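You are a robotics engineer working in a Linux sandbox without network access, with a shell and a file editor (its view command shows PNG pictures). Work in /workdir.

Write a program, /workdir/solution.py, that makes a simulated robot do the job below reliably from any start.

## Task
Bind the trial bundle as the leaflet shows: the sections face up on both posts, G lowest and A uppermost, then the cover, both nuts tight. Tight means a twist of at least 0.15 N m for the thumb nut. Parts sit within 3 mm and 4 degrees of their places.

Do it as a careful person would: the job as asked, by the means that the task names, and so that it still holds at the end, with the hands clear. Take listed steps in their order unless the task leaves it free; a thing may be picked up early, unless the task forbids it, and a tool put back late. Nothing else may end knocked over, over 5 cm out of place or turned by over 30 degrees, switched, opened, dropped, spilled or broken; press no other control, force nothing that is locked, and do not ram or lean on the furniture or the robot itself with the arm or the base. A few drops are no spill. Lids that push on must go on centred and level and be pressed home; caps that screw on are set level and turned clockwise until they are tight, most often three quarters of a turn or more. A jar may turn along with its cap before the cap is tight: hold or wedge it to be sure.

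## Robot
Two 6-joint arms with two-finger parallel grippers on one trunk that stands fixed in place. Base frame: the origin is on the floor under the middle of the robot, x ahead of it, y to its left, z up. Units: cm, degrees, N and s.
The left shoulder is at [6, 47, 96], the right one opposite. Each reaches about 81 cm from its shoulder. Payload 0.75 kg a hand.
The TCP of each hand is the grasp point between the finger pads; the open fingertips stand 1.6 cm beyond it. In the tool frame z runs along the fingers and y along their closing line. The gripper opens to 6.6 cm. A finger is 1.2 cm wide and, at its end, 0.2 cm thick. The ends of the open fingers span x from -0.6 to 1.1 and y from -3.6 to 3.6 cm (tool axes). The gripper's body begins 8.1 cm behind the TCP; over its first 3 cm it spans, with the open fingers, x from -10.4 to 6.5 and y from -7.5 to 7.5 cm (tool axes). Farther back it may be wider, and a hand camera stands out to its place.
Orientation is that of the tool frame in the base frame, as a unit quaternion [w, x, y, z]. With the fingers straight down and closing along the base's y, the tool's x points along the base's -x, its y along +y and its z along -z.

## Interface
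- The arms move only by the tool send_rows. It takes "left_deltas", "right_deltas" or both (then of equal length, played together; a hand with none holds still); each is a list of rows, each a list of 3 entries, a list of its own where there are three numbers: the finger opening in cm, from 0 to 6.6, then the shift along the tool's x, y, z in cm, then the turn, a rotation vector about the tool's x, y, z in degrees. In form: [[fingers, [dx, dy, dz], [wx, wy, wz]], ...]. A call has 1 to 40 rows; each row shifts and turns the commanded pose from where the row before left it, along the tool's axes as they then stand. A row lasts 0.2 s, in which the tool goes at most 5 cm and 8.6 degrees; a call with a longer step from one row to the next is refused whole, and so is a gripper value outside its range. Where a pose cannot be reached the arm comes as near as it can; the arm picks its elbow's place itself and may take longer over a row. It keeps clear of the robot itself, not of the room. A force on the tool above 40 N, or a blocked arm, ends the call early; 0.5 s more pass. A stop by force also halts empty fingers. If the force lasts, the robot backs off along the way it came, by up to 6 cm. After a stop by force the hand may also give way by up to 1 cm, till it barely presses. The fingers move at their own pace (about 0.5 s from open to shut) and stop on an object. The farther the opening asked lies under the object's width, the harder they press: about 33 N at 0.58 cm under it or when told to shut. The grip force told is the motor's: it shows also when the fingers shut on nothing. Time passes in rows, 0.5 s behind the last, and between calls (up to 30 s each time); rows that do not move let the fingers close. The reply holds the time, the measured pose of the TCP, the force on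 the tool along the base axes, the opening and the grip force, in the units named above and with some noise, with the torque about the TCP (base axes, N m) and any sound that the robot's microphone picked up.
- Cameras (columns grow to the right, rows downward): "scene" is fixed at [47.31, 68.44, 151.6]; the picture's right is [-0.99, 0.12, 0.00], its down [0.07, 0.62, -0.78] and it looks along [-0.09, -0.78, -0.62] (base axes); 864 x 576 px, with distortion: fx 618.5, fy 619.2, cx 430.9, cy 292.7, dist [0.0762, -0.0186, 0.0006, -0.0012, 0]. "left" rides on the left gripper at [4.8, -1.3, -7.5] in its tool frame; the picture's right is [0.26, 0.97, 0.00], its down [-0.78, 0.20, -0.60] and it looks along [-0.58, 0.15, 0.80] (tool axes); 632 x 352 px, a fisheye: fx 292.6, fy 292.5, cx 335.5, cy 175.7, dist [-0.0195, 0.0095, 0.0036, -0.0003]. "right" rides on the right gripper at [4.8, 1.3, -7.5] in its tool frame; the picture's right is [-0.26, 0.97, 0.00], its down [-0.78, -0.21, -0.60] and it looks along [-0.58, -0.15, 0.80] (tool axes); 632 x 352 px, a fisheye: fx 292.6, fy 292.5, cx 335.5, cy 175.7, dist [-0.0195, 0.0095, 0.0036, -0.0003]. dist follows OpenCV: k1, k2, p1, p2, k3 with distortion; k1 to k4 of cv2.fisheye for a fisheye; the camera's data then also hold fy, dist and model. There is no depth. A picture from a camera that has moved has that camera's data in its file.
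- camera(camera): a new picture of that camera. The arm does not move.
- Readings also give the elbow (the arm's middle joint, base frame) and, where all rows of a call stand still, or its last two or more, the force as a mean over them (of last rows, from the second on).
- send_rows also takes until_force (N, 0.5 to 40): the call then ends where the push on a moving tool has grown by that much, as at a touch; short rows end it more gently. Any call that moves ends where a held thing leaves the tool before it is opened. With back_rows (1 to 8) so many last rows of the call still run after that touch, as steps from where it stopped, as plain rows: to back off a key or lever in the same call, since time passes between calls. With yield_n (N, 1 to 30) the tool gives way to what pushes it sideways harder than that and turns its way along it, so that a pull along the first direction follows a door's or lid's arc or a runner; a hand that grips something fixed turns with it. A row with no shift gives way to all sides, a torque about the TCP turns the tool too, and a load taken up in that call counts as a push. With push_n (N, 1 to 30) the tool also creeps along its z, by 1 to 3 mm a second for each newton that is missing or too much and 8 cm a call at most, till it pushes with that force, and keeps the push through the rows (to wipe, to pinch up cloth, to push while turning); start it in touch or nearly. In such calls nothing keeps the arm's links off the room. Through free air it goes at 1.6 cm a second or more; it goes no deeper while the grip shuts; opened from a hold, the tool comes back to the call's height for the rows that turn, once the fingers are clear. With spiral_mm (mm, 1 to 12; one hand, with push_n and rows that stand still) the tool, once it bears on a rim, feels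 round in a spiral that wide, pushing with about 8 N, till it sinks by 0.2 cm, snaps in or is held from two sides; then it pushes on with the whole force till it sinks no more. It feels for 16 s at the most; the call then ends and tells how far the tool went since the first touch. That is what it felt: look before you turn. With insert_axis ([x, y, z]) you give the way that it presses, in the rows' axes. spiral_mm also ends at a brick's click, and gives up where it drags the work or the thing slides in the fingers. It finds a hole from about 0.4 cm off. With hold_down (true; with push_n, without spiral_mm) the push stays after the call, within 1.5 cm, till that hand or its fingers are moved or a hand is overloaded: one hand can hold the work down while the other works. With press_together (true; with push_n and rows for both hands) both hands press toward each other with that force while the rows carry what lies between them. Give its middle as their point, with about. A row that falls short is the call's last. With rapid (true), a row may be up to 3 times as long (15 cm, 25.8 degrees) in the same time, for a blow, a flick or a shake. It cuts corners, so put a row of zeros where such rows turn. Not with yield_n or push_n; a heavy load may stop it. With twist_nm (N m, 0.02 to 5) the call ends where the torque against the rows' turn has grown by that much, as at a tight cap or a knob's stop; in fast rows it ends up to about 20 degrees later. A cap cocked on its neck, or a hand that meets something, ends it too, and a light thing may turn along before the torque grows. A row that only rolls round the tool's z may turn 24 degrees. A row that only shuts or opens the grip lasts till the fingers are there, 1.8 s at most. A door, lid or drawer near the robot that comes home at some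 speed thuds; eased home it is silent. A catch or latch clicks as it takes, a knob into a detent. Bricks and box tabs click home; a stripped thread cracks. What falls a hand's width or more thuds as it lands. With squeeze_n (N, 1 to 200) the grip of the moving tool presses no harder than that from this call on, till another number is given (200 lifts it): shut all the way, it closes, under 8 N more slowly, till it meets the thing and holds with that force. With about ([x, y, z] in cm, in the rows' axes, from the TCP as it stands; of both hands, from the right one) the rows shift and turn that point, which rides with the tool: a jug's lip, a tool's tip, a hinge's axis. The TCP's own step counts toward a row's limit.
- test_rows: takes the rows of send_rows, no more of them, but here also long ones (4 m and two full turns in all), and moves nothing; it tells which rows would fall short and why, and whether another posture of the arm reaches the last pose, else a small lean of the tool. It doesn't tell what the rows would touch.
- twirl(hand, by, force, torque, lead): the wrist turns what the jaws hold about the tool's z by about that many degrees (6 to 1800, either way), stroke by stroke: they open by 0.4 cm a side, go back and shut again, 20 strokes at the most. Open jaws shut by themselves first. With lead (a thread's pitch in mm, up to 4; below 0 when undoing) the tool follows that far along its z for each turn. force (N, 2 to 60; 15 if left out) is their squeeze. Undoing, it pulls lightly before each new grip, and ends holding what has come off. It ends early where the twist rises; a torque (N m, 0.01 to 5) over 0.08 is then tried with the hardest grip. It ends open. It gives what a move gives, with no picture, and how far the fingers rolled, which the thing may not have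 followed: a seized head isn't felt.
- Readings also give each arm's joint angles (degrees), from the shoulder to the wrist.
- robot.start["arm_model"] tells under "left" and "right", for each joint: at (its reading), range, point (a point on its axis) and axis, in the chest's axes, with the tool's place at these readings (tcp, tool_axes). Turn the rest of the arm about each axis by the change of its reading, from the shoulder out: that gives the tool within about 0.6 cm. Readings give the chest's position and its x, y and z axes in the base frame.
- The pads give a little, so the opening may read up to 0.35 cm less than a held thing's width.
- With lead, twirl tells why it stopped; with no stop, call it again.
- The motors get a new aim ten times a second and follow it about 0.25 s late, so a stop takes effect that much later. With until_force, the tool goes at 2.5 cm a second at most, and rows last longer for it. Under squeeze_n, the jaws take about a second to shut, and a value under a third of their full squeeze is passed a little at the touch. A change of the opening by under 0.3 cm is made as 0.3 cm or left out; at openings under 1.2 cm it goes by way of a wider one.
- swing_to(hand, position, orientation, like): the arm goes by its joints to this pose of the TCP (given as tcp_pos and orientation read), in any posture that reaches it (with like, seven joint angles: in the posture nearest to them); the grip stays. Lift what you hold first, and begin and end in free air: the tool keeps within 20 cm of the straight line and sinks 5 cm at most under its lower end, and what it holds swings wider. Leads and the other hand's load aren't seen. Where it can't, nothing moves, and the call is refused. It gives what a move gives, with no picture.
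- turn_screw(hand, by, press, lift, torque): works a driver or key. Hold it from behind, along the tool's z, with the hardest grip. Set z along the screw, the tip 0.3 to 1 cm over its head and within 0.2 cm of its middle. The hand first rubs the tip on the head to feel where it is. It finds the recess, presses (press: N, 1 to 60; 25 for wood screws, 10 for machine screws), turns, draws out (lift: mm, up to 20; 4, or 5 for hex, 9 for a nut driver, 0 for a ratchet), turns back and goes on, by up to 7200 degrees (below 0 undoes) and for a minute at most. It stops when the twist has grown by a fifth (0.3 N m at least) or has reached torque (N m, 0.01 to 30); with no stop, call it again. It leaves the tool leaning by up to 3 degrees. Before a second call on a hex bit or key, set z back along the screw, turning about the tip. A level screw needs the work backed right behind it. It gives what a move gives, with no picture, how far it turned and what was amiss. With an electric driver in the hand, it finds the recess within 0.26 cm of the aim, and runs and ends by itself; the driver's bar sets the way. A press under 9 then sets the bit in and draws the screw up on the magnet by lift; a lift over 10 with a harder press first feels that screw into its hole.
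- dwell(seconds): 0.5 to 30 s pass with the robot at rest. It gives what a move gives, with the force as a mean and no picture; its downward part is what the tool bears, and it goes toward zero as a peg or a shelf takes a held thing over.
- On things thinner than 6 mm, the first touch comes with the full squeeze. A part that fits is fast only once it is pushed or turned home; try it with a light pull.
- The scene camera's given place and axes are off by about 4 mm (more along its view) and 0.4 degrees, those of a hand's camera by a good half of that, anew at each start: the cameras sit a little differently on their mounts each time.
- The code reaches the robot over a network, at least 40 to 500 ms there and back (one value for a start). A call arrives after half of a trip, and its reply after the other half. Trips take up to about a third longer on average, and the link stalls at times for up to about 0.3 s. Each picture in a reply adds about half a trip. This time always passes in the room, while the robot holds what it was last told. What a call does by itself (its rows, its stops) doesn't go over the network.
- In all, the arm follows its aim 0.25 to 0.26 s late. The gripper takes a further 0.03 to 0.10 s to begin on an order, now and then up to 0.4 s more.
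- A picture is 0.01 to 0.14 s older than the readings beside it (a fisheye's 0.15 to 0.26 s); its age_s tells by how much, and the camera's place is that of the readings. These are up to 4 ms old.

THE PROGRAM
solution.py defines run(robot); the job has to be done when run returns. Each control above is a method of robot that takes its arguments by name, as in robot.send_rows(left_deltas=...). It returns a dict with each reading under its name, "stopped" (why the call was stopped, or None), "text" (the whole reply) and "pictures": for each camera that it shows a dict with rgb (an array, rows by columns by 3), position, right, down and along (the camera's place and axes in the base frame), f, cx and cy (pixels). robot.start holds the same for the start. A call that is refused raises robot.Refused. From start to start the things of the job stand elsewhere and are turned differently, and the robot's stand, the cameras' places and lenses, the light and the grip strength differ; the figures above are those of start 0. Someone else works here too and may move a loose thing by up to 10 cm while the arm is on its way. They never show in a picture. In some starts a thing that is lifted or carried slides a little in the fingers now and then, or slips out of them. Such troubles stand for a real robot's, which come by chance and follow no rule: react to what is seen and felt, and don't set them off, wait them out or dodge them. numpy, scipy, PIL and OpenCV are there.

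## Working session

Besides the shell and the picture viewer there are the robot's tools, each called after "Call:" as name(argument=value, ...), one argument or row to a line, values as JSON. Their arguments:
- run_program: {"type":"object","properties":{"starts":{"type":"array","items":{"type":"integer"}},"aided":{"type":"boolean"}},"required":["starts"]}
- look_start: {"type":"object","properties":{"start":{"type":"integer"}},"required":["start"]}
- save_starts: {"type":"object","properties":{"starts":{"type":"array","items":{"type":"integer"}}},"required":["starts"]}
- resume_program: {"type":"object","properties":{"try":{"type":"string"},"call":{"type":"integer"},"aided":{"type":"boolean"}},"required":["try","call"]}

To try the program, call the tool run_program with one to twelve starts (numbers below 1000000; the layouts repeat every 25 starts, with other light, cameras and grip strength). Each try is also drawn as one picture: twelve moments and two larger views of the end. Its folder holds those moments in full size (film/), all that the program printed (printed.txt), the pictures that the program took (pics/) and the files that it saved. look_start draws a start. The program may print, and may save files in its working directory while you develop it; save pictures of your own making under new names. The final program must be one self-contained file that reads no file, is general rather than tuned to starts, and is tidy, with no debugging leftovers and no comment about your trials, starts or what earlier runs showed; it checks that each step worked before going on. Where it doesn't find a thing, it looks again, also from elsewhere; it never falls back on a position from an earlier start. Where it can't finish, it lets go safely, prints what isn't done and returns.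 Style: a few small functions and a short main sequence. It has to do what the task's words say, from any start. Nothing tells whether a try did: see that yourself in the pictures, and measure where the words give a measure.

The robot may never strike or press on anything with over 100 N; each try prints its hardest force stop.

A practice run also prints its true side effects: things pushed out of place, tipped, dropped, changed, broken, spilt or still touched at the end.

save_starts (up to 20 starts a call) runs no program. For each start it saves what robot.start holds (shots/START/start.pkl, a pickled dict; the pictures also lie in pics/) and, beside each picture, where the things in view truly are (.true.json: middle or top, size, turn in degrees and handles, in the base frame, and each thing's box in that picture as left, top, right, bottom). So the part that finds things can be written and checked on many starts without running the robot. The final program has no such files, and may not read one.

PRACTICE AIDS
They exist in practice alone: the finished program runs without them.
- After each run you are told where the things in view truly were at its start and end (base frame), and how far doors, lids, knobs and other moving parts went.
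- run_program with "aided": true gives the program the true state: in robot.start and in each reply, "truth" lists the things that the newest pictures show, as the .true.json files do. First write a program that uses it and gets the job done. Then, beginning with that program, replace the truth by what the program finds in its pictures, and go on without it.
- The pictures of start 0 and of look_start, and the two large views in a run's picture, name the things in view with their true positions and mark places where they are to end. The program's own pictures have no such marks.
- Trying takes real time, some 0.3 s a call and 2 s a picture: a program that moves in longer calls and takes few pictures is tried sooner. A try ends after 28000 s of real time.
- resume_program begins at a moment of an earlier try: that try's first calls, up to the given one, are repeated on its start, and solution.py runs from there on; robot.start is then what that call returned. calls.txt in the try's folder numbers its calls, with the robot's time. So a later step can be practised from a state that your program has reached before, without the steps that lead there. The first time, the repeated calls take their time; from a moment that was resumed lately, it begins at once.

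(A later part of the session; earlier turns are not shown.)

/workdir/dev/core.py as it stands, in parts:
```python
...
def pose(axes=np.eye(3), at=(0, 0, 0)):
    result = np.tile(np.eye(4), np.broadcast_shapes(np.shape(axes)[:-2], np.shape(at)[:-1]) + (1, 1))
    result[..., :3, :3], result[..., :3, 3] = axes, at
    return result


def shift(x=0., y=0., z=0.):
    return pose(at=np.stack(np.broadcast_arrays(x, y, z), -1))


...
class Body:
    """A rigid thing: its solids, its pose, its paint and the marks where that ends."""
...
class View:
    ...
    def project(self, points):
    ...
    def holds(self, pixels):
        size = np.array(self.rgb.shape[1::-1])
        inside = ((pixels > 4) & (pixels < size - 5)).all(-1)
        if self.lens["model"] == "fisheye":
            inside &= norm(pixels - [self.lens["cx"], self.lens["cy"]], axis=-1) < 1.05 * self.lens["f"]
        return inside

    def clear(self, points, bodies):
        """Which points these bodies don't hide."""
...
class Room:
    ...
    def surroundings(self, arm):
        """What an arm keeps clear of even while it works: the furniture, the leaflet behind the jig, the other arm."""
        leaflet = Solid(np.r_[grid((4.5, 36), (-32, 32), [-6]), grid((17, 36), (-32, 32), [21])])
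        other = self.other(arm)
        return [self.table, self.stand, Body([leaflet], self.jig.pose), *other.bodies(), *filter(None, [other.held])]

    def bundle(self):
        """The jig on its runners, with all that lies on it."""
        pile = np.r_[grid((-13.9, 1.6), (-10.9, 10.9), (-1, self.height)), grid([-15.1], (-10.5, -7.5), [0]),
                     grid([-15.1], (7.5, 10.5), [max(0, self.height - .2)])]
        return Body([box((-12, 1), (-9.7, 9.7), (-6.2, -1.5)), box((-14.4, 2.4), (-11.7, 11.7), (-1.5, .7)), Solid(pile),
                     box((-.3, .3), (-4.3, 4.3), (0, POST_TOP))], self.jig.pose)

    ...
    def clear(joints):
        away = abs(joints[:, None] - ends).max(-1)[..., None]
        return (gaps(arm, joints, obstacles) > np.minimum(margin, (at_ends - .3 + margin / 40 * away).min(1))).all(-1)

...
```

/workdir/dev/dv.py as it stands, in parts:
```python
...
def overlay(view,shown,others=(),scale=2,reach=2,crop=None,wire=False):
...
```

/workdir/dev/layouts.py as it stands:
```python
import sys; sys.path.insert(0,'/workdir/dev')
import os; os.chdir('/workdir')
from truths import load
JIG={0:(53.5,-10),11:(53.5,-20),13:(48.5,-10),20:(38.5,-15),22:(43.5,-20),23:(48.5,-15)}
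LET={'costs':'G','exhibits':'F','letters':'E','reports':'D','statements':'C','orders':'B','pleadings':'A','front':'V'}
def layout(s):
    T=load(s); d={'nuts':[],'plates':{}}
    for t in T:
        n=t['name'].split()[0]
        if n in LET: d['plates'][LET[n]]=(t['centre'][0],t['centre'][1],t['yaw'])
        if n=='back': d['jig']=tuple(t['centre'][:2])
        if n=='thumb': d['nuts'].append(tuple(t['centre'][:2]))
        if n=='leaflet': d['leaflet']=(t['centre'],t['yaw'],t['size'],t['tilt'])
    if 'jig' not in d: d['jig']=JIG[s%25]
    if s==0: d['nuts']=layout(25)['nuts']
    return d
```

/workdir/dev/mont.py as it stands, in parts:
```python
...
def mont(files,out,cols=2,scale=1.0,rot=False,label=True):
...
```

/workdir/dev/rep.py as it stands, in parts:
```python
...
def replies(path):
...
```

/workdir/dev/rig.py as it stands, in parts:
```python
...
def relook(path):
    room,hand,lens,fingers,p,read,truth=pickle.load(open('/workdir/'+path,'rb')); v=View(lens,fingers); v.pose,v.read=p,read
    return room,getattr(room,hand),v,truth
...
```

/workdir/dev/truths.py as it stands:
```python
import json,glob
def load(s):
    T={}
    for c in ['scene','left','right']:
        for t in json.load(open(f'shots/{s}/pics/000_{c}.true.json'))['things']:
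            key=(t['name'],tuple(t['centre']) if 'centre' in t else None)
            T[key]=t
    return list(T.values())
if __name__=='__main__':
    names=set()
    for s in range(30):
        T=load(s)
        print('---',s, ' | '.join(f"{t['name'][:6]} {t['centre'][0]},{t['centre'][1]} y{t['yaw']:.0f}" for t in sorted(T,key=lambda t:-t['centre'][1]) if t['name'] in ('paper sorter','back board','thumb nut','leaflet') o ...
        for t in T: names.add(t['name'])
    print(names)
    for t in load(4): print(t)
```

Call:
run_program(
  starts=[0,1,3,5,6,7,9,12,17,18,20,23],
  aided=true,
)

```text
start 0: the program ran to its end; ended at 1808 s after 1046 calls; force stops 0; side effects: none; picture: runs/029_start0/film.png
truly, at the start (base frame, cm): costs section middle [42.5, 14.3, 83.5], turned -165.0 degrees; exhibits section middle [57.6, -33.9, 83.5], turned -24.0 degrees; letters section middle [39.7, 24.9, 83.5], turned -165.0 degrees; reports section middle [53.1, -43.9, 83.5], turned -24.0 degrees; statements section middle [43.9, 8.9, 83.5], turned -165.0 degrees; orders section middle [55.4, -38.9, 83.5], turned -24.0 degrees; pleadings section middle [41.1, 19.6, 83.5], turned -165.0 degrees; front cover middle [50.9, -49.0, 83.1], turned -24.0 degrees; thumb nut middle [38.1, -22.7, 74.6], turned 101.0 degrees; paper sorter middle [41.8, 16.9, 76.5], turned -75.0 degrees; paper sorter middle [54.3, -41.4, 76.5], turned -114.0 degrees
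truly, at the end (base frame, cm): costs section middle [52.9, -9.9, 80.4], turned -90.0 degrees; exhibits section middle [52.9, -10.0, 80.9], turned -91.0 degrees; letters section middle [52.8, -9.8, 81.5], turned -91.0 degrees; reports section middle [52.8, -9.8, 82.2], turned -91.0 degrees; statements section middle [52.9, -10.0, 82.8], turned -90.0 degrees; orders section middle [52.8, -9.9, 83.4], turned -91.0 degrees; pleadings section middle [52.8, -9.9, 83.8], turned -90.0 degrees; front cover middle [53.6, -9.9, 84.2], turned -91.0 degrees; thumb nut middle [59.8, -6.0, 84.9], turned 21.0 degrees; thumb nut middle [59.7, -14.0, 84.9], turned 29.0 degrees
  STOP 647 send_rows stopped in row 9 (right hand): the held thing left the tool; the comma
DONE

start 1: the program ran to its end; ended at 737 s after 348 calls; force stops 0; side effects: none; picture: runs/029_start1/film.png
truly, at the start (base frame, cm): costs section middle [40.8, 3.5, 83.5], turned -153.0 degrees; exhibits section middle [44.3, -49.8, 83.5], turned -18.0 degrees; letters section middle [35.9, 13.3, 83.5], turned -153.0 degrees; reports section middle [40.9, -60.2, 83.5], turned -18.0 degrees; statements section middle [43.3, -1.4, 83.5], turned -153.0 degrees; orders section middle [42.6, -55.0, 83.5], turned -18.0 degrees; pleadings section middle [38.4, 8.4, 83.5], turned -153.0 degrees; front cover middle [39.2, -65.5, 83.1], turned -18.0 degrees; thumb nut middle [38.7, -16.4, 74.6], turned -33.0 degrees; thumb nut middle [37.8, -30.5, 74.6], turned -178.0 degrees; back board middle [48.5, -25.0, 82.7], turned -90.0 degrees; paper sorter middle [39.6, 5.9, 76.5], turned -63.0 degrees; leaflet middle [75.5, -13.5, 87.3], turned -91.0 degrees
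truly, at the end (base frame, cm): costs section middle [47.9, -25.1, 80.5], turned -90.0 degrees; exhibits section middle [47.9, -25.1, 81.0], turned -89.0 degrees; letters section middle [48.0, -25.1, 81.6], turned -90.0 degrees; reports section middle [47.8, -25.1, 82.2], turned -90.0 degrees; statements section middle [47.9, -25.1, 82.8], turned -90.0 degrees; orders section middle [47.9, -25.1, 83.4], turned -90.0 degrees; pleadings section middle [48.1, -25.2, 84.8], turned -89.0 degrees; front cover middle [39.2, -65.5, 83.1], turned -18.0 degrees; thumb nut middle [38.7, -16.4, 74.6], turned -33.0 degrees; thumb nut middle [37.8, -30.5, 74.6], turned -178.0 degrees
  STOP 336 send_rows stopped in row 9 (right hand): the force on the tool changed by as muc
FAIL 340 Unfinished("section A doesn't lie flat on the posts") thread<lay<run

start 3: the program ran to its end; ended at 1665 s after 765 calls; force stops 0; side effects: none; picture: runs/029_start3/film.png
truly, at the start (base frame, cm): costs section middle [48.0, 15.0, 83.5], turned 158.0 degrees; exhibits section middle [38.7, -34.0, 83.5], turned 30.0 degrees; letters section middle [52.1, 25.2, 83.5], turned 158.0 degrees; reports section middle [44.2, -43.5, 83.5], turned 30.0 degrees; statements section middle [46.0, 9.9, 83.5], turned 158.0 degrees; orders section middle [41.4, -38.8, 83.5], turned 30.0 degrees; pleadings section middle [50.1, 20.1, 83.5], turned 158.0 degrees; front cover middle [47.0, -48.3, 83.1], turned 30.0 degrees; thumb nut middle [31.6, -20.9, 74.6], turned 79.0 degrees; thumb nut middle [45.0, -0.3, 74.6], turned 115.0 degrees; paper sorter middle [49.0, 17.6, 76.5], turned -112.0 degrees; back board middle [48.5, -15.0, 82.7], turned -90.0 degrees
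truly, at the end (base frame, cm): costs section middle [47.8, -15.0, 80.5], turned -90.0 degrees; exhibits section middle [47.8, -14.9, 81.0], turned -90.0 degrees; letters section middle [47.8, -14.8, 81.6], turned -90.0 degrees; reports section middle [47.8, -14.8, 82.2], turned -90.0 degrees; statements section middle [47.7, -14.9, 82.8], turned -90.0 degrees; orders section middle [47.7, -14.9, 83.4], turned -90.0 degrees; pleadings section middle [47.7, -15.0, 83.8], turned -90.0 degrees; front cover middle [48.5, -14.9, 84.2], turned -90.0 degrees; thumb nut middle [54.7, -18.9, 84.9], turned 78.0 degrees; thumb nut middle [45.0, -0.3, 74.6], turned 115.0 degrees
  STOP 369 send_rows stopped in row 10 (right hand): the force on the tool changed by as mu
FAIL 758 Unfinished("a nut can't be taken up") pick_nut<bind<run

start 5: the program ran to its end; ended at 1434 s after 683 calls; force stops 0; side effects: none; picture: runs/029_start5/film.png
truly, at the start (base frame, cm): costs section middle [43.3, 4.8, 83.5], turned -157.0 degrees; exhibits section middle [35.0, -49.9, 83.5], turned 34.0 degrees; letters section middle [39.0, 14.9, 83.5], turned -157.0 degrees; reports section middle [41.1, -59.1, 83.5], turned 34.0 degrees; statements section middle [45.4, -0.3, 83.5], turned -157.0 degrees; orders section middle [38.0, -54.5, 83.5], turned 34.0 degrees; pleadings section middle [41.2, 9.8, 83.5], turned -157.0 degrees; front cover middle [44.1, -63.7, 83.1], turned 34.0 degrees; thumb nut middle [32.2, -13.3, 74.6], turned 69.0 degrees; thumb nut middle [37.5, -38.7, 74.6], turned 156.0 degrees; paper sorter middle [42.2, 7.3, 76.5], turned -67.0 degrees; back board middle [48.5, -25.0, 82.7], turned -90.0 degrees
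truly, at the end (base frame, cm): costs section middle [47.7, -25.0, 80.5], turned -90.0 degrees; exhibits section middle [47.6, -25.0, 81.0], turned -90.0 degrees; letters section middle [47.8, -24.9, 81.5], turned -90.0 degrees; reports section middle [47.7, -24.9, 82.2], turned -90.0 degrees; statements section middle [47.7, -24.9, 82.8], turned -90.0 degrees; orders section middle [47.8, -24.9, 83.4], turned -90.0 degrees; pleadings section middle [47.7, -24.9, 83.8], turned -90.0 degrees; front cover middle [48.4, -24.8, 84.2], turned -90.0 degrees; thumb nut middle [54.6, -28.9, 84.9], turned -13.0 degrees; thumb nut middle [54.6, -20.9, 84.9], turned -19.0 degrees
DONE

start 6: the program ran to its end; ended at 144 s after 60 calls; force stops 2, the hardest at 55 N; side effects: none; picture: runs/029_start6/film.png
truly, at the start (base frame, cm): costs section middle [40.3, 3.9, 83.5], turned -149.0 degrees; exhibits section middle [51.3, -43.1, 83.5], turned -2.0 degrees; letters section middle [34.6, 13.3, 83.5], turned -149.0 degrees; reports section middle [51.1, -54.1, 83.5], turned -2.0 degrees; statements section middle [43.2, -0.8, 83.5], turned -149.0 degrees; orders section middle [51.2, -48.6, 83.5], turned -2.0 degrees; pleadings section middle [37.5, 8.6, 83.5], turned -149.0 degrees; front cover middle [50.9, -59.6, 83.1], turned -2.0 degrees; thumb nut middle [38.1, -23.7, 74.6], turned 37.0 degrees; thumb nut middle [37.6, -36.0, 74.6], turned 97.0 degrees; paper sorter middle [38.9, 6.2, 76.5], turned -59.0 degrees; back board middle [48.5, -25.0, 82.7], turned -90.0 degrees
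truly, at the end (base frame, cm): costs section middle [60.0, -31.5, 79.4], turned -97.0 degrees; exhibits section middle [51.4, -43.1, 83.5], turned -2.0 degrees; letters section middle [34.6, 13.3, 83.5], turned -149.0 degrees; reports section middle [51.0, -54.1, 83.5], turned -2.0 degrees; statements section middle [43.2, -0.8, 83.5], turned -149.0 degrees; orders section middle [51.2, -48.6, 83.5], turned -2.0 degrees; pleadings section middle [37.5, 8.6, 83.5], turned -149.0 degrees; front cover middle [50.9, -59.6, 83.1], turned -2.0 degrees; thumb nut middle [38.1, -23.7, 74.6], turned 37.0 degrees; thumb nut middle [37.6, -36.0, 74.6], turned 97.0 degrees; back board middle [48.4, -24.9, 82.7], turned -90.0 degrees; paper sorter middle [51.1, -51.4, 76.5], turned -92.0 degrees; leaflet middle [76.5, -28.7, 87.3], turned -97.0 degrees; paper sorter middle [38.9, 6.2, 76.5], turned -59.0 degrees
FAIL 51 Unfinished('section G is not in the right hand') holes<thread<lay<run
  STOP 55 send_rows stopped in row 16 (right hand): the force on the tool changed by as mu
  STOP 56 send_rows stopped in row 2 (right hand): the force on the tool passed its limit 
  STOP 58 send_rows stopped in row 7 (right hand): the force on the tool passed its limit

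start 7: the program ran to its end; ended at 600 s after 323 calls; force stops 0; side effects: none; picture: runs/029_start7/film.png
truly, at the start (base frame, cm): costs section middle [47.7, 2.5, 83.5], turned 167.0 degrees; exhibits section middle [41.5, -47.7, 83.5], turned -15.0 degrees; letters section middle [50.2, 13.2, 83.5], turned 167.0 degrees; reports section middle [38.7, -58.3, 83.5], turned -15.0 degrees; statements section middle [46.5, -2.9, 83.5], turned 167.0 degrees; orders section middle [40.1, -53.0, 83.5], turned -15.0 degrees; pleadings section middle [48.9, 7.8, 83.5], turned 167.0 degrees; front cover middle [37.3, -63.7, 83.1], turned -15.0 degrees; thumb nut middle [34.0, -39.5, 74.6], turned 163.0 degrees; thumb nut middle [40.5, -40.2, 74.6], turned 117.0 degrees; back board middle [43.5, -25.0, 82.7], turned -90.0 degrees; paper sorter middle [48.3, 5.1, 76.5], turned -103.0 degrees; leaflet middle [65.7, -30.5, 87.3], turned -84.0 degrees
truly, at the end (base frame, cm): costs section middle [42.7, -25.1, 80.5], turned -90.0 degrees; exhibits section middle [42.7, -25.2, 81.0], turned -90.0 degrees; letters section middle [42.8, -25.1, 81.6], turned -90.0 degrees; reports section middle [42.8, -25.1, 82.2], turned -90.0 degrees; statements section middle [42.9, -25.2, 83.7], turned -90.0 degrees; orders section middle [40.1, -53.0, 83.5], turned -15.0 degrees; pleadings section middle [48.9, 7.8, 83.5], turned 167.0 degrees; front cover middle [37.3, -63.7, 83.1], turned -15.0 degrees; thumb nut middle [34.0, -39.5, 74.6], turned 163.0 degrees; thumb nut middle [40.5, -40.2, 74.6], turned 117.0 degrees
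  STOP 311 send_rows stopped in row 9 (right hand): the force on the tool changed by as muc
FAIL 315 Unfinished("section C doesn't lie flat on the posts") thread<lay<run

start 9: the program ran to its end; ended at 1446 s after 685 calls; force stops 0; side effects: none; picture: runs/029_start9/film.png
truly, at the start (base frame, cm): costs section middle [47.9, 8.9, 83.5], turned -179.0 degrees; exhibits section middle [40.8, -41.9, 83.5], turned -7.0 degrees; letters section middle [47.8, 19.9, 83.5], turned -179.0 degrees; reports section middle [39.5, -52.8, 83.5], turned -7.0 degrees; statements section middle [48.0, 3.4, 83.5], turned -179.0 degrees; orders section middle [40.2, -47.4, 83.5], turned -7.0 degrees; pleadings section middle [47.8, 14.4, 83.5], turned -179.0 degrees; front cover middle [38.9, -58.3, 83.1], turned -7.0 degrees; thumb nut middle [57.7, -2.6, 74.6], turned 10.0 degrees; thumb nut middle [34.7, -23.2, 74.6], turned 83.0 degrees; paper sorter middle [47.9, 11.7, 76.5], turned -89.0 degrees; back board middle [53.5, -20.0, 82.7], turned -90.0 degrees
truly, at the end (base frame, cm): costs section middle [52.8, -20.1, 80.5], turned -90.0 degrees; exhibits section middle [52.8, -20.1, 81.0], turned -90.0 degrees; letters section middle [52.8, -20.1, 81.6], turned -90.0 degrees; reports section middle [52.9, -20.1, 82.2], turned -90.0 degrees; statements section middle [52.8, -20.1, 82.8], turned -90.0 degrees; orders section middle [52.8, -20.1, 83.4], turned -90.0 degrees; pleadings section middle [52.8, -20.1, 83.8], turned -90.0 degrees; front cover middle [53.6, -20.1, 84.2], turned -90.0 degrees; thumb nut middle [62.6, -2.5, 75.1], turned 167.0 degrees; thumb nut middle [59.7, -24.1, 84.9], turned 179.0 degrees
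FAIL 679 Unfinished('no hand can get at a nut') choose_pinch<pick_nut<bind<run

start 12: the program ran to its end; ended at 1558 s after 673 calls; force stops 0; side effects: none; picture: runs/029_start12/film.png
truly, at the start (base frame, cm): costs section middle [43.0, 12.0, 83.5], turned -180.0 degrees; exhibits section middle [35.1, -39.5, 83.5], turned 25.0 degrees; letters section middle [43.0, 23.0, 83.5], turned -180.0 degrees; reports section middle [39.7, -49.5, 83.5], turned 25.0 degrees; statements section middle [43.1, 6.5, 83.5], turned -180.0 degrees; orders section middle [37.4, -44.5, 83.5], turned 25.0 degrees; pleadings section middle [43.0, 17.5, 83.5], turned -180.0 degrees; front cover middle [42.0, -54.5, 83.1], turned 25.0 degrees; thumb nut middle [26.7, -26.8, 74.6], turned 46.0 degrees; thumb nut middle [18.3, -4.2, 74.6], turned -104.0 degrees; back board middle [38.5, -15.0, 82.7], turned -90.0 degrees; paper sorter middle [43.0, 14.8, 76.5], turned -90.0 degrees; leaflet middle [69.0, -15.8, 87.3], turned -85.0 degrees
truly, at the end (base frame, cm): costs section middle [37.7, -15.0, 80.5], turned -90.0 degrees; exhibits section middle [37.7, -15.0, 81.0], turned -90.0 degrees; letters section middle [37.7, -15.0, 81.6], turned -90.0 degrees; reports section middle [37.7, -15.0, 82.2], turned -90.0 degrees; statements section middle [37.7, -15.1, 82.8], turned -90.0 degrees; orders section middle [37.7, -15.0, 83.4], turned -90.0 degrees; pleadings section middle [37.7, -15.1, 83.8], turned -90.0 degrees; front cover middle [38.4, -15.0, 84.2], turned -91.0 degrees; thumb nut middle [44.6, -19.1, 84.9], turned 75.0 degrees; thumb nut middle [18.3, -4.2, 74.6], turned -104.0 degrees
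FAIL 666 Unfinished("a nut can't be taken up") pick_nut<bind<run

start 17: the program ran to its end; ended at 1451 s after 634 calls; force stops 0; side effects: none; picture: runs/029_start17/film.png
truly, at the start (base frame, cm): costs section middle [39.0, 6.1, 83.5], turned 158.0 degrees; exhibits section middle [49.0, -42.0, 83.5], turned -30.0 degrees; letters section middle [43.3, 16.2, 83.5], turned 158.0 degrees; reports section middle [43.5, -51.5, 83.5], turned -30.0 degrees; statements section middle [36.9, 1.0, 83.5], turned 158.0 degrees; orders section middle [46.2, -46.8, 83.5], turned -30.0 degrees; pleadings section middle [41.1, 11.2, 83.5], turned 158.0 degrees; front cover middle [40.8, -56.3, 83.1], turned -30.0 degrees; thumb nut middle [28.3, -17.5, 74.6], turned 178.0 degrees; thumb nut middle [31.8, -23.1, 74.6], turned -36.0 degrees; paper sorter middle [40.1, 8.6, 76.5], turned -112.0 degrees; back board middle [43.5, -20.0, 82.7], turned -90.0 degrees
truly, at the end (base frame, cm): costs section middle [42.8, -19.9, 80.5], turned -90.0 degrees; exhibits section middle [42.8, -20.0, 81.0], turned -90.0 degrees; letters section middle [42.9, -19.9, 81.6], turned -90.0 degrees; reports section middle [42.8, -19.9, 82.2], turned -90.0 degrees; statements section middle [42.8, -19.9, 82.8], turned -90.0 degrees; orders section middle [42.8, -19.9, 83.4], turned -90.0 degrees; pleadings section middle [42.9, -19.9, 83.8], turned -90.0 degrees; front cover middle [43.6, -20.0, 84.2], turned -89.0 degrees; thumb nut middle [49.8, -23.9, 85.0], turned -175.0 degrees; thumb nut middle [49.8, -15.9, 84.9], turned -107.0 degrees
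DONE

start 18: the program ran to its end; ended at 1421 s after 668 calls; force stops 0; side effects: none; picture: runs/029_start18/film.png
truly, at the start (base frame, cm): costs section middle [36.7, 11.3, 83.5], turned 179.0 degrees; exhibits section middle [47.3, -35.1, 83.5], turned -32.0 degrees; letters section middle [36.9, 22.3, 83.5], turned 179.0 degrees; reports section middle [41.5, -44.4, 83.5], turned -32.0 degrees; statements section middle [36.7, 5.8, 83.5], turned 179.0 degrees; orders section middle [44.4, -39.7, 83.5], turned -32.0 degrees; pleadings section middle [36.8, 16.8, 83.5], turned 179.0 degrees; front cover middle [38.6, -49.1, 83.1], turned -32.0 degrees; thumb nut middle [45.1, 0.8, 74.6], turned 108.0 degrees; thumb nut middle [31.3, -3.2, 74.6], turned 147.0 degrees; back board middle [48.5, -15.0, 82.7], turned -90.0 degrees; paper sorter middle [36.8, 14.0, 76.5], turned -91.0 degrees; paper sorter middle [42.9, -42.1, 76.5], turned -122.0 degrees
truly, at the end (base frame, cm): costs section middle [47.8, -15.0, 80.5], turned -90.0 degrees; exhibits section middle [47.8, -14.9, 81.0], turned -90.0 degrees; letters section middle [47.8, -15.0, 81.6], turned -90.0 degrees; reports section middle [47.8, -15.0, 82.2], turned -90.0 degrees; statements section middle [47.8, -15.0, 82.8], turned -90.0 degrees; orders section middle [47.8, -15.0, 83.4], turned -90.0 degrees; pleadings section middle [47.8, -14.9, 83.8], turned -90.0 degrees; front cover middle [48.5, -14.9, 84.2], turned -90.0 degrees; thumb nut middle [45.1, 0.8, 74.6], turned 108.0 degrees; thumb nut middle [54.7, -19.0, 85.0], turned 90.0 degrees
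FAIL 661 Unfinished("a nut can't be taken up") pick_nut<bind<run

start 20: the program ran to its end; ended at 1030 s after 573 calls; force stops 0; side effects: none; picture: runs/029_start20/film.png
truly, at the start (base frame, cm): costs section middle [37.3, 13.5, 83.5], turned -176.0 degrees; exhibits section middle [42.6, -38.9, 83.5], turned 21.0 degrees; letters section middle [36.6, 24.4, 83.5], turned -176.0 degrees; reports section middle [46.5, -49.2, 83.5], turned 21.0 degrees; statements section middle [37.6, 8.0, 83.5], turned -176.0 degrees; orders section middle [44.6, -44.1, 83.5], turned 21.0 degrees; pleadings section middle [36.9, 19.0, 83.5], turned -176.0 degrees; front cover middle [48.4, -54.4, 83.1], turned 21.0 degrees; thumb nut middle [23.7, -11.1, 74.6], turned 84.0 degrees; thumb nut middle [37.7, -31.4, 74.6], turned -2.0 degrees; paper sorter middle [45.5, -46.7, 76.5], turned -69.0 degrees; paper sorter middle [37.1, 16.2, 76.5], turned -86.0 degrees
truly, at the end (base frame, cm): costs section middle [37.8, -15.1, 80.5], turned -90.0 degrees; exhibits section middle [38.0, -15.1, 81.0], turned -90.0 degrees; letters section middle [37.9, -15.1, 81.6], turned -90.0 degrees; reports section middle [37.8, -15.1, 82.2], turned -90.0 degrees; statements section middle [38.0, -15.1, 82.8], turned -90.0 degrees; orders section middle [37.9, -15.0, 83.4], turned -90.0 degrees; pleadings section middle [37.9, -14.9, 83.8], turned -90.0 degrees; front cover middle [38.6, -14.9, 84.2], turned -90.0 degrees; thumb nut middle [37.7, -31.4, 74.6], turned -2.0 degrees
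  STOP 317 send_rows stopped in row 5 (right hand): the held thing left the tool; the comma
FAIL 566 Unfinished("a nut can't be taken up") pick_nut<bind<run

start 23: the program ran to its end; ended at 1558 s after 770 calls; force stops 0; side effects: none; picture: runs/029_start23/film.png
truly, at the start (base frame, cm): costs section middle [44.2, 14.5, 83.5], turned -179.0 degrees; exhibits section middle [46.1, -39.5, 83.5], turned 13.0 degrees; letters section middle [43.9, 25.5, 83.5], turned -179.0 degrees; reports section middle [48.6, -50.2, 83.5], turned 13.0 degrees; statements section middle [44.3, 9.0, 83.5], turned -179.0 degrees; orders section middle [47.3, -44.8, 83.5], turned 13.0 degrees; pleadings section middle [44.1, 20.0, 83.5], turned -179.0 degrees; front cover middle [49.9, -55.5, 83.1], turned 13.0 degrees; thumb nut middle [31.6, -25.4, 74.6], turned 154.0 degrees; thumb nut middle [36.2, -13.9, 74.6], turned 75.0 degrees; paper sorter middle [44.1, 17.3, 76.5], turned -89.0 degrees; paper sorter middle [48.0, -47.5, 76.5], turned -77.0 degrees
truly, at the end (base frame, cm): costs section middle [47.8, -14.9, 80.5], turned -91.0 degrees; exhibits section middle [47.8, -14.9, 81.0], turned -90.0 degrees; letters section middle [47.8, -14.9, 81.5], turned -90.0 degrees; reports section middle [47.8, -14.9, 82.2], turned -91.0 degrees; statements section middle [47.8, -14.9, 82.8], turned -90.0 degrees; orders section middle [47.8, -14.9, 83.4], turned -90.0 degrees; pleadings section middle [47.8, -15.0, 83.8], turned -90.0 degrees; front cover middle [48.5, -14.7, 84.2], turned -91.0 degrees; thumb nut middle [54.7, -10.9, 84.9], turned 106.0 degrees; thumb nut middle [54.7, -18.9, 84.9], turned 17.0 degrees
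  STOP 428 send_rows stopped in row 5 (right hand): the held thing left the tool; the comma
DONE
```

```bash
cd /workdir && cat > dev/f.sh <<'EOF'
#!/bin/bash
# f.sh run start : compact log
grep -v '^  File\|^    \|Traceback\|^$\|^core' /workdir/runs/$1_start$2/log.txt | tr -s ' ' | sed 's/\[ /[/g; s/ \]/]/g' | sed -E 's/^([0-9]+ stroke [0-9]+) .* ([0-9]+:[^ ]+ (SLIP )?T.*)/\1 \2/; s/(\.[0-9]{2})[0-9]+/\1/g' | cut -c1-${3:-130}
EOF
chmod +x dev/f.sh; for s in 3 18 12 20; do dev/f.sh 029 $s | tail -n 9; echo; done; dev/f.sh 029 6 | head; echo; dev/f.sh 029 1 | tail -n 8;  echo; dev/f.sh 029 7 | tail -n 16
```

```text
740 pinch left [280.14 -15.98 0.01] 1.59 3.07 [48.27 57.07 56.39 10.28 53.26 -36.78]
743 spots [] []
747 spots [] []
750 spots [] []
754 spots [0.93] [44.97 -0.08 74.]
754 nut 0 [54 54] [44.78 -0.13 73.99] [-0. -0. 1.] 
754 pinch right [270.46 -5.63 21.7] 0.72 7.12 [56.83 63.93 44.16 -23.28 66.26 155.83]
755 pinch left [279.03 -15.81 0.] 1.59 3.08 [48.2 57.34 55.81 10.44 53.9 -37.97]
758 spots [] []

643 pinch left [292.54 -8.72 -0.02] 1.03 4.35 [48.43 61.53 46.58 3.22 63.69 -20.27]
646 spots [] []
650 spots [] []
653 spots [] []
657 spots [0.94] [44.57 0.73 74.]
657 nut 0 [54 54] [44.47 0.72 73.97] [-0. -0. 1.] 
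657 pinch right [304.65 -14.08 15.08] 0.38 8.71 [57.09 66.76 37.87 -20.41 68.21 120.72]
658 pinch left [292.76 -9.43 0.01] 1.00 4.36 [48.37 60.84 48.04 3.46 62.24 -20.27]
661 spots [] []

650 nut 0 [24 54] [19.87 -4.04 74.] [0. -0. 1.] 
654 spots [0.39] [19.58 -4.44 74.]
654 nut 4 [39 54] [19.41 -4.73 73.99] [0. 0. 1.] 
654 pinch right [179.96 -17.53 0.05] 0.96 1.74 [66.11 40.35 90.78 19.07 57.72 -125.37]
658 spots [] []
662 spots [0.39] [19.58 -4.44 74.]
662 nut 4 [39 54] [19.34 -4.7 73.98] [0. 0. 1.] 
662 pinch right [179.93 -17.97 -0.05] 0.91 1.92 [66.02 40.44 90.75 19.58 57.85 -125.75]
666 spots [] []

546 pinch right [178.24 0.75 0.19] 1.00 1.36 [68.87 35.73 98.01 -0.8 46.18 -108.82]
549 spots [0.43] [19.98 -5.33 74.]
549 nut 6 [50 54] [20.46 -5.17 74.] [0. 0. 1.] T[20.5, -5.0][74.0, 75.3] y-124 t0
549 pinch right [179.83 -7.53 -0.] 1.34 0.59 [67.96 37.97 93.73 9.19 51.49 -117.81]
552 spots [0.64] [20.23 -5.33 74.]
552 nut 2 [47 54] [20.46 -5.18 73.99] [-0. -0. 1.] T[20.5, -5.0][74.0, 75.3] y-124 t0
561 grip 0.0 [0.83 0.14 -0.53 -0.64 2.69 -2.03]
563 pinch right [180.07 -7.45 -0.04] 1.34 0.60 [67.99 37.92 93.84 9.11 51.36 -117.99]
566 spots [] []

== survey at call 33 cpu 12
37 hover section G right [40 41 63 72 96 96 0 0] [-0.21 -0.06 0.05 -0.14 0.19 -0.37]
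51 held section G [65 248] [-0.5 0.87 1.45 0.22 -7.33 0.72]
 STOP 55 send_rows stopped in row 16 (right hand): the force on the tool changed by as much as was asked; the commanded pose now l
 STOP 56 send_rows stopped in row 2 (right hand): the force on the tool passed its limit at 55 N (the readings are from after the 
 STOP 58 send_rows stopped in row 7 (right hand): the force on the tool passed its limit at 45 N (the readings are from after the 

298 hover section A right [183 184] [0.27 0.03 0.1 0.03 -0.36 0.17]
315 held section A [225 228] [-0.07 0.8 -0.03 1.01 0.71 0.55]
315 holes [-2.19 0.79 1.63 -2.28 0.79 1.72] true [-2.23 0.72 1.75] yaw 1 tilt 5
325 holes [0.02 -0.08 0.42 0.02 -0.08 0.43] true [0.09 -0.2 0.59] yaw 0 tilt 3
328 holes [-0.1 -0.04 -0.88 -0.11 -0.04 -0.91] true [-0.07 -0.1 -0.71] yaw 0 tilt 8
333 lies [67 272] [0.03 -0. 0.86 0.01 0.74 0.68] true [0.22 0.06 -1.81] yaw 3 tilt 8
 STOP 336 send_rows stopped in row 9 (right hand): the force on the tool changed by as much as was asked; the commanded pose now l
340 lies [78 272] [0.05 0.02 0.81 -0.59 1.25 -0.12] true [0.13 -0.08 -1.81] yaw 1 tilt 8

222 lies [254 276] [0. -0.02 0.02 0.48 0.49 0.31] true [0. 0. -4.1] yaw 0 tilt 0
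== E at call 222 cpu 26
227 hover section D right [100 130 143 143 0 0] [-0.05 -0.03 0.04 0.01 -0.13 0.01]
244 holes [-1.55 0.15 1.89 -1.48 0.15 1.89] true [-1.32 -0.02 1.92] yaw -1 tilt 4
254 holes [0.1 -0.49 0.51 0.17 -0.49 0.53] true [0.19 -0.52 0.64] yaw -1 tilt 3
260 holes [-0.03 -0.04 0.43 -0. -0.04 0.43] true [0.08 0. 0.52] yaw 0 tilt 4
263 holes [-0.06 -0.03 -0.94 -0.09 -0.03 -0.93] true [0.03 -0.1 -0.86] yaw 0 tilt 8
268 lies [258 269] [-0.01 -0.02 0.01 0.09 -0.01 0.2] true [0. 0. -3.5] yaw 0 tilt 0
== D at call 268 cpu 29
273 hover section C right [80 82 184 186] [0.25 -0.02 -0.16 -0.14 1.1 0.57]
290 holes [-1.99 -0.03 1.8 -2.03 -0.03 1.76] true [-1.92 -0.1 1.87] yaw 0 tilt 4
300 holes [0.04 -0.1 0.67 0.09 -0.1 0.7] true [0.2 -0.1 0.81] yaw 0 tilt 2
303 holes [-0.15 -0.02 -1.03 -0.15 -0.02 -1.05] true [-0.05 0. -0.99] yaw 0 tilt 7
308 lies [94 266] [-0.04 -0.01 0.84 -0.14 -0.67 -0.01] true [0.05 -0.1 -2.89] yaw 0 tilt 7
 STOP 311 send_rows stopped in row 9 (right hand): the force on the tool changed by as much as was asked; the commanded pose now l
315 lies [95 266] [-0.03 -0.01 0.87 -0.09 -0.77 -0.05] true [0.05 -0.1 -2.89] yaw 0 tilt 7
```

```bash
cd /workdir/dev && python - <<'EOF'
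from rig import *
from layouts import layout
ims=[]
for s,n,k in (3,758,0),(18,661,0),(12,666,0),(20,566,0),(12,662,0),(6,51,1):
    room,arm,v,truth=relook(f'runs/029_start{s}/look{n:03d}.pkl')
    nuts=[Nut(shift(*t['centre'][:2],74)) for t in truth if t['name'].startswith('thumb') and t['centre'][2]<76]
    im=overlay(v,[room.right.held] if k else nuts,scale=1,gamma=.8); cv2.putText(im,f'{s} {n} {arm.hand}',(5,18),0,0.55,(0,255,255),1); ims.append(im)
    if not k:
        for nut in nuts:
            p=nut.pose[None,:3,3]+.8*Z
            print(s,p,[bool(v.clear(p,[b])[0]) for b in [room.bundle(), *room.sorters, *room.surroundings(room.right),Body(v.fingers,v.pose)]],v.holds(v.project(p)))
mont(ims,'/workdir/view/x.png',2)
EOF
```

```text
3 [[45.  -0.3 74.8]] [True, True, True, True, True, True, True, True, False, True] [ True]
18 [[45.1  0.8 74.8]] [True, True, True, True, True, True, True, True, False, True] [ True]
12 [[18.3 -4.2 74.8]] [True, True, True, True, True, True, True, True, True, True] [ True]
20 [[14.2 -4.8 74.8]] [True, True, True, True, False, True, True, True, True, True] [ True]
20 [[ 37.7 -31.4  74.8]] [False, True, True, True, True, True, True, True, True, True] [False]
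12 [[18.3 -4.2 74.8]] [True, True, True, True, True, True, True, True, True, True] [ True]
```

View /workdir/view/x.png

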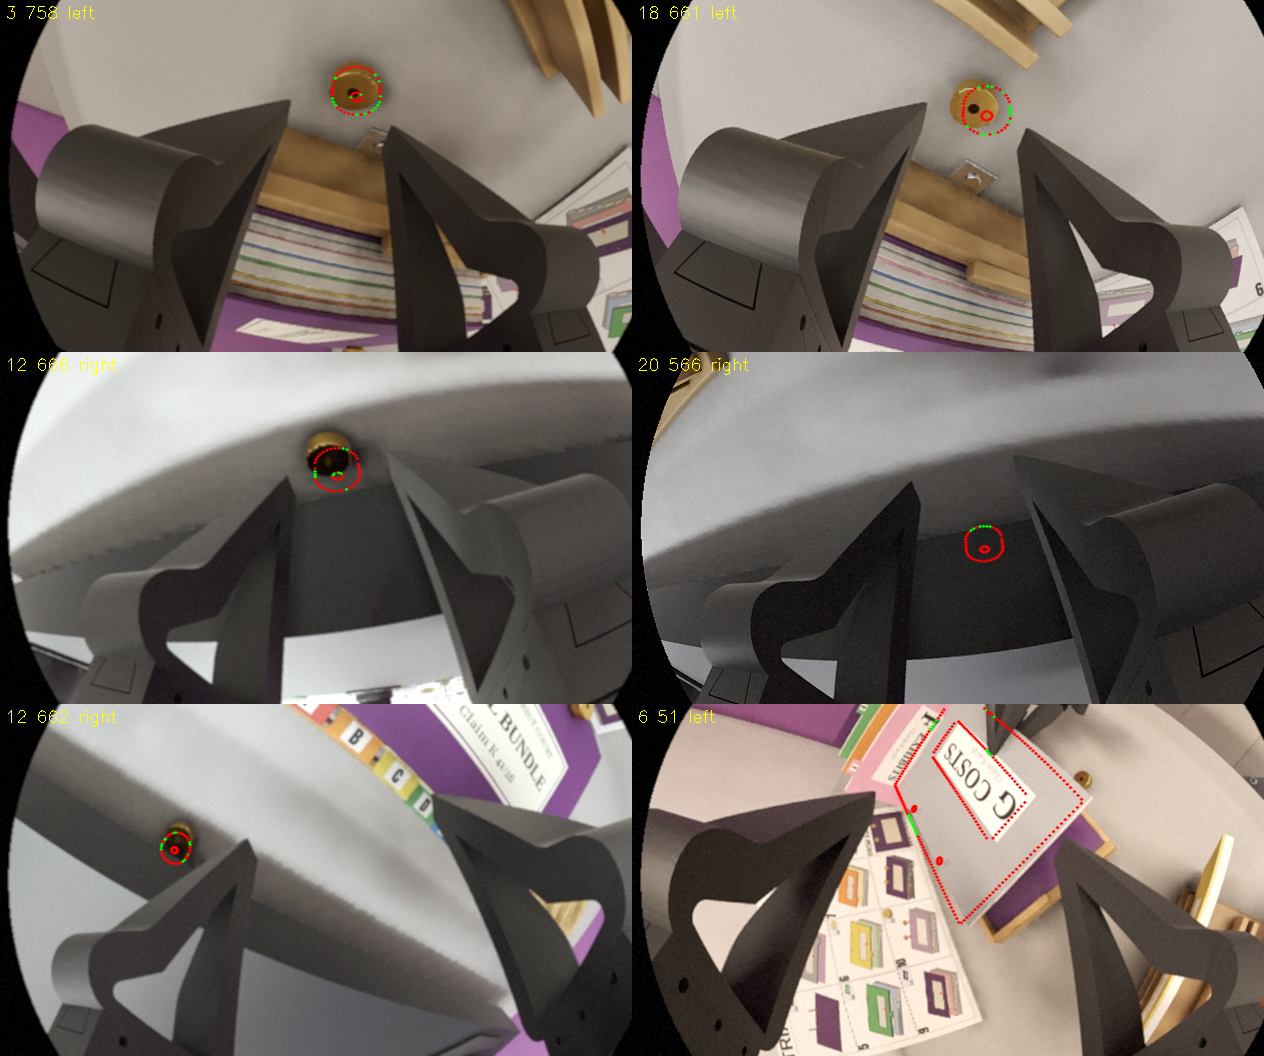

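```bash
cd /workdir && dev/f.sh 029 20 150 | sed -n '/== r/,$p' | head -32; sed -n '/^4[7-9][0-9]/p' runs/029_start20/quiet.txt | tail -8 | tr '\n' ' '; echo; dev/f.sh 029 9 150 | sed -n '/== n0/,$p' | head -24
```

```text
== r at call 486 cpu 48
491 spots [0.89] [23.94 -11.6 74.]
491 nut 0 [50 54] [24.02 -11.5 73.96] [0. 0. 1.] 
491 pinch right [125.29 2.79 -1.79] 0.17 5.68 [65.14 30.7 108.71 -5.01 40.54 -56.32]
492 pinch left [62.22 7.14 -4.54] 0.10 10.32 [72.4 64.37 40.91 1.97 66.52 133.66]
496 spots [0.74] [23.94 -11.1 74.]
496 nut 3 [48 54] [23.58 -11.32 74.02] [-0. 0. 1.] T[23.7, -11.1][74.0, 75.3] y84 t0
505 grip 0.0 [0.51 -0.72 -0.56 2.34 1.87 -1.91]
507 pinch right [181.47 5.03 0.25] 0.19 5.34 [66.53 29.79 110.44 -7.48 38.11 -109.13]
508 pinch left [236.97 -7.98 4.61] 0.13 9.76 [72.27 62.81 43.99 3.52 64.66 -52.37]
511 spots [] []
515 spots [0.66] [22.72 -7.09 74.]
515 nut 0 [44 54] [22.82 -6.89 73.99] [0. 0. 1.] 
515 pinch right [179.04 2.07 -0.02] 0.65 2.72 [68.49 35.09 99.49 -2.61 44.69 -108.71]
519 spots [] []
523 spots [0.66] [22.72 -7.09 74.]
523 nut 2 [42 54] [22.76 -6.8 74.] [-0. -0. 1.] 
523 pinch right [179.38 2.21 0.09] 0.72 2.43 [68.73 35.17 99.21 -2.77 44.94 -108.7]
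527 spots [] []
531 spots [0.69] [22.72 -6.84 74.]
531 nut 0 [39 54] [22.72 -6.7 74.01] [-0. 0. 1.] 
531 pinch right [177.37 1.78 0.83] 0.78 2.29 [68.75 35.71 98.04 -2.43 46.49 -106.96]
535 spots [0.4] [22.22 -6.84 74.]
535 nut 2 [53 54] [22.27 -6.4 74.] [0. 0. 1.] T[22.3, -6.2][74.0, 75.3] y81 t0
544 grip 0.0 [1.2 -0.06 -0.55 0.13 3.42 -2.15]
546 pinch right [178.24 0.75 0.19] 1.00 1.36 [68.87 35.73 98.01 -0.8 46.18 -108.82]
549 spots [0.43] [19.98 -5.33 74.]
549 nut 6 [50 54] [20.46 -5.17 74.] [0. 0. 1.] T[20.5, -5.0][74.0, 75.3] y-124 t0
549 pinch right [179.83 -7.53 -0.] 1.34 0.59 [67.96 37.97 93.73 9.19 51.49 -117.81]
552 spots [0.64] [20.23 -5.33 74.]
552 nut 2 [47 54] [20.46 -5.18 73.99] [-0. -0. 1.] T[20.5, -5.0][74.0, 75.3] y-124 t0
561 grip 0.0 [0.83 0.14 -0.53 -0.64 2.69 -2.03]
472 settle [-0.05 -0.07 -0.01] 474 settle [0.08 0.13 0.02] 476 settle [ 0.03 -0.03 -0.01] 498 settle [0.44 0.41 0.9 ] 
== n0 at call 668 cpu 77
672 spots [] []
675 spots [] []
678 spots [0.5] [61.36 -2.49 74.]
678 nut 1 [34 54] [61.16 -2.76 73.99] [-0. 0. 1.] 
678 pinch right [14.52 -47.41 2.78] -1.84 66.16 [43.33 68.25 45.24 -42.61 28.86 61.04]
679 pinch left [229.31 -23.02 -2.98] -2.41 inf [34.77 79.91 11.23 22.67 94. -94.76]
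```

```bash
cd /workdir && cat > dev/r.sh <<'EOF'
#!/bin/bash
# r.sh run start from to [hand] : compact replies
H=${5:-right}
awk -v a=$3 -v b=$4 '/^#[0-9]+ /{n=substr($1,2)+0; p=(n>=a&&n<=b)} p' /workdir/runs/$1_start$2/replies.txt | grep -v "^clock\|^chest\|_elbow\|_orientation\|_torque\|_grasp" | grep -v "^$([ $H = right ] && echo left || echo right)_" | tr '\n' ' ' | sed "s/#/\n#/g; s/send<//g; s/send_rows//g; s/${H}_//g; s/wrist_force/F/g; s/gripper_width/w/g; s/joint angles/J/g; s/tcp_pos/p/g; s/, / /g; s/'//g" | cut -c1-${6:-200}; echo
EOF
chmod +x dev/r.sh; dev/r.sh 029 20 497 505; dev/r.sh 029 20 536 544; grep -h '^\(49[7-9]\|50[0-5]\|53[6-9]\|54[0-4]\) ' runs/029_start20/quiet.txt | tr '\n' ' '; dev/f.sh 029 9 150 | sed -n '/== r/,/== n0/p' | head -32
```

```text
#497 follow<settle  {deltas: 2} p: [22.83 -10.4 79.86] F: [0.3 1.5 2.8] w: 3.44 J: [67.1 24.5 0.0 110.0 -5.2 42.7 -56.7] right hand out of reach approached as far as the arm can: row 2 (row 2: the arm
#498 follow<settle  {deltas: 8} p: [23.76 -10.01 77.2] F: [-2.8 -5.4 4.3] w: 3.48 J: [66.3 29.1 0.0 108.7 -6.2 39.3 -55.8] right joints allow a turn about the tools z of: [230.0 -120.0] 
#499 follow<settle  {deltas: 2} p: [22.74 -10.92 78.07] F: [2.2 4.5 -3.6] w: 3.44 J: [66.9 27.3 0.0 109.7 -5.2 42.5 -57.2] right joints allow a turn about the tools z of: [0.0 -100.0] 
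#500 follow<settle  {deltas: 5} p: [23.76 -10.11 76.79] F: [-2.7 -5.1 2.8] w: 3.44 J: [66.4 30.2 0.0 107.6 -6.5 40.8 -56.2] right joints allow a turn about the tools z of: [230.0 -120.0] 
#501 follow<settle  {deltas: 2} p: [22.96 -10.88 77.69] F: [3.6 4.8 -4.1] w: 3.44 J: [66.9 28.0 0.0 109.5 -6.3 41.9 -56.6] right hand out of reach approached as far as the arm can: row 2 (row 2: the a
#502 follow<settle  {deltas: 4} p: [23.79 -10.3 76.8] F: [-1.6 -4.9 2.0] w: 3.44 J: [66.4 29.7 0.0 108.7 -7.4 39.6 -56.2] right hand out of reach approached as far as the arm can: row 3 (row 3: the ar
#503 follow<settle  {deltas: 2} p: [22.83 -11.12 78.35] F: [2.8 5.4 -4.3] w: 3.44 J: [67.0 26.8 0.0 109.9 -6.3 43.0 -57.3] right joints allow a turn about the tools z of: [230.0 -110.0] 
#504 follow<settle  {deltas: 5} p: [23.85 -10.38 76.88] F: [-2.4 -4.9 2.9] w: 3.44 J: [66.3 29.7 0.0 108.5 -7.4 40.2 -56.0] right joints allow a turn about the tools z of: [10.0 -120.0] 
#505 grip<pick_nut  {deltas: 2 squeeze_n: 200} p: [24.16 -10.4 76.9] F: [1.5 4.3 -2.3] w: 0.0 J: [66.6 29.7 0.0 108.4 -9.4 40.1 -55.1] right joints allow a turn about the tools z of: [230.0 -120.0] 


#536 follow<settle  {deltas: 3} p: [21.46 -5.91 79.79] F: [0.6 1.0 3.1] w: 3.52 J: [70.6 30.3 0.0 99.4 -3.7 48.8 -108.0] right joints allow a turn about the tools z of: [20.0 -10.0] 
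#537 follow<settle  {deltas: 8} p: [22.58 -5.6 76.77] F: [-2.0 -4.1 3.2] w: 3.52 J: [69.7 35.0 0.0 98.0 -4.8 45.4 -107.3] right joints allow a turn about the tools z of: [30.0 -30.0] 
#538 follow<settle  {deltas: 2} p: [21.45 -6.28 78.28] F: [2.2 5.4 -4.2] w: 3.52 J: [70.5 32.4 0.0 99.2 -3.8 48.5 -108.2] right joints allow a turn about the tools z of: [20.0 -20.0] 
#539 follow<settle  {deltas: 5} p: [22.64 -5.44 76.99] F: [-2.3 -5.5 2.9] w: 3.52 J: [69.8 35.1 0.0 97.2 -5.0 46.5 -107.3] right joints allow a turn about the tools z of: [30.0 -30.0] 
#540 follow<settle  {deltas: 2} p: [21.29 -6.48 78.17] F: [3.2 6.1 -4.7] w: 3.52 J: [70.7 32.1 0.0 100.1 -4.0 47.8 -107.7] right joints allow a turn about the tools z of: [10.0 -10.0] 
#541 follow<settle  {deltas: 5} p: [22.48 -5.64 76.86] F: [-1.8 -5.7 2.4] w: 3.52 J: [69.9 34.9 0.0 98.1 -5.1 45.6 -107.1] right joints allow a turn about the tools z of: [30.0 -30.0] 
#542 follow<settle  {deltas: 2} p: [21.41 -6.25 78.21] F: [2.8 6.4 -3.5] w: 3.52 J: [70.5 32.4 0.0 99.4 -3.7 48.0 -108.0] right joints allow a turn about the tools z of: [20.0 -20.0] 
#543 follow<settle  {deltas: 5} p: [22.62 -5.39 76.91] F: [-2.3 -5.8 1.9] w: 3.52 J: [69.8 34.9 0.0 97.8 -5.0 45.4 -107.0] right joints allow a turn about the tools z of: [30.0 -30.0] 
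#544 grip<pick_nut  {deltas: 2 squeeze_n: 200} p: [23.13 -5.52 76.93] F: [0.8 2.4 -4.1] w: 0.0 J: [69.8 34.9 0.0 97.8 -7.0 45.4 -106.7] right joints allow a turn about the tools z of: [280.0 -70.0] 

498 settle [0.44 0.41 0.9 ] 500 settle [0.44 0.31 0.5 ] 502 settle [0.47 0.12 0.5 ] 504 settle [0.53 0.04 0.59] 537 settle [ 0.63 -0.06  0.42] 539 settle [0.69 0.1  0.64] 541 settle [ 0.53 -0.1   0.51] 543 settle [0.67 0.15 0.56] == r at call 466 cpu 55
471 spots [] []
474 spots [] []
477 spots [0.95 0.47] [56.11 -2.54 74. 33.55 -22.51 74.]
477 nut 0 [54 54] [56.08 -2.45 73.97] [0. -0. 1.] 
477 nut 1 [45 54] [33.7 -22.8 74.] [0. 0. 1.] 
477 pinch right [28.98 -32.17 -19.88] -0.20 18.45 [48.59 69.72 37.17 -34.92 51.76 30.7]
478 pinch left [341.81 -40.76 -10.08] -1.35 53.38 [46.62 68.91 41.22 -21.91 31.24 47.02]
482 spots [0.95] [55.86 -2.79 74.]
482 nut 8 [44 54] [56.08 -2.68 73.92] [0. -0. 1.] 
491 grip 0.0 [-0.07 0.43 -0.31 -0.25 -0.24 0.21]
493 pinch right [31.45 -30.36 -16.48] -0.44 23.85 [47.06 68.01 39.62 -29.35 49.31 25.97]
494 pinch left [342.75 -37.01 -18.09] -1.23 50.82 [44.39 68.59 41.23 -6.14 29.81 37.44]
497 spots [0.75] [61.86 -2.49 74.]
497 nut 2 [26 54] [61.82 -2.31 74.] [-0. -0. 1.] 
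501 spots [0.84] [33.55 -22.76 74.]
501 nut 0 [53 54] [33.47 -22.92 73.96] [0. -0. 1.] 
501 pinch right [143.7 -8.9 0.02] 2.10 0.25 [34.38 29.11 112.33 12.57 42.19 -118.92]
505 spots [0.37] [33.81 -23.51 74.]
505 nut 5 [53 54] [33.38 -23.07 73.96] [-0. 0. 1.] T[34.7, -23.2][74.0, 75.3] y83 t0
512 grip 2.02 [-0.04 0.09 0.04 -0.27 -0.22 0.08]
517 nut 0 [33 40] [59.1 -23.74 85.92] [0.04 0.01 1.] T[60.6, -23.7][85.9, 87.3] y-51 t1
517 post 9 [79 86 19 37 0 0] [-0.03 -0.37 0.19]
528 nut 0 [36 38] [58.44 -24.15 85.37] [0. -0. 1.] T[59.9, -24.1][85.4, 86.8] y-51 t1
528 seat [0.16 -0.01 -0.27] T[59.9, -24.1][85.4, 86.8] y-51 t1
532 nut 0 [33 38] [59.51 -23.35 86.67] [-0. 0. 1.] T[60.9, -23.3][86.7, 88.1] y-51 t2
532 post 9 [94 97 21 37 0 0] [-0.06 -0.34 0.19]
541 nut 0 [36 40] [58.24 -24.1 84.96] [0.01 -0. 1.] T[59.7, -24.1][85.0, 86.3] y-51 t2
541 seat [-0.01 0.01 -0.68] T[59.7, -24.1][85.0, 86.3] y-51 t2
543 strokes -24 [460 305]
547 nut 0 [53 54] [58.43 -24. 84.72] [0. -0. 1.] T[59.7, -24.1][84.8, 86.1] y-50 t0
551 stroke 155 155:0.15/0.2/2.04 T[59.8, -24.0][84.8, 86.1] y150 t0
```

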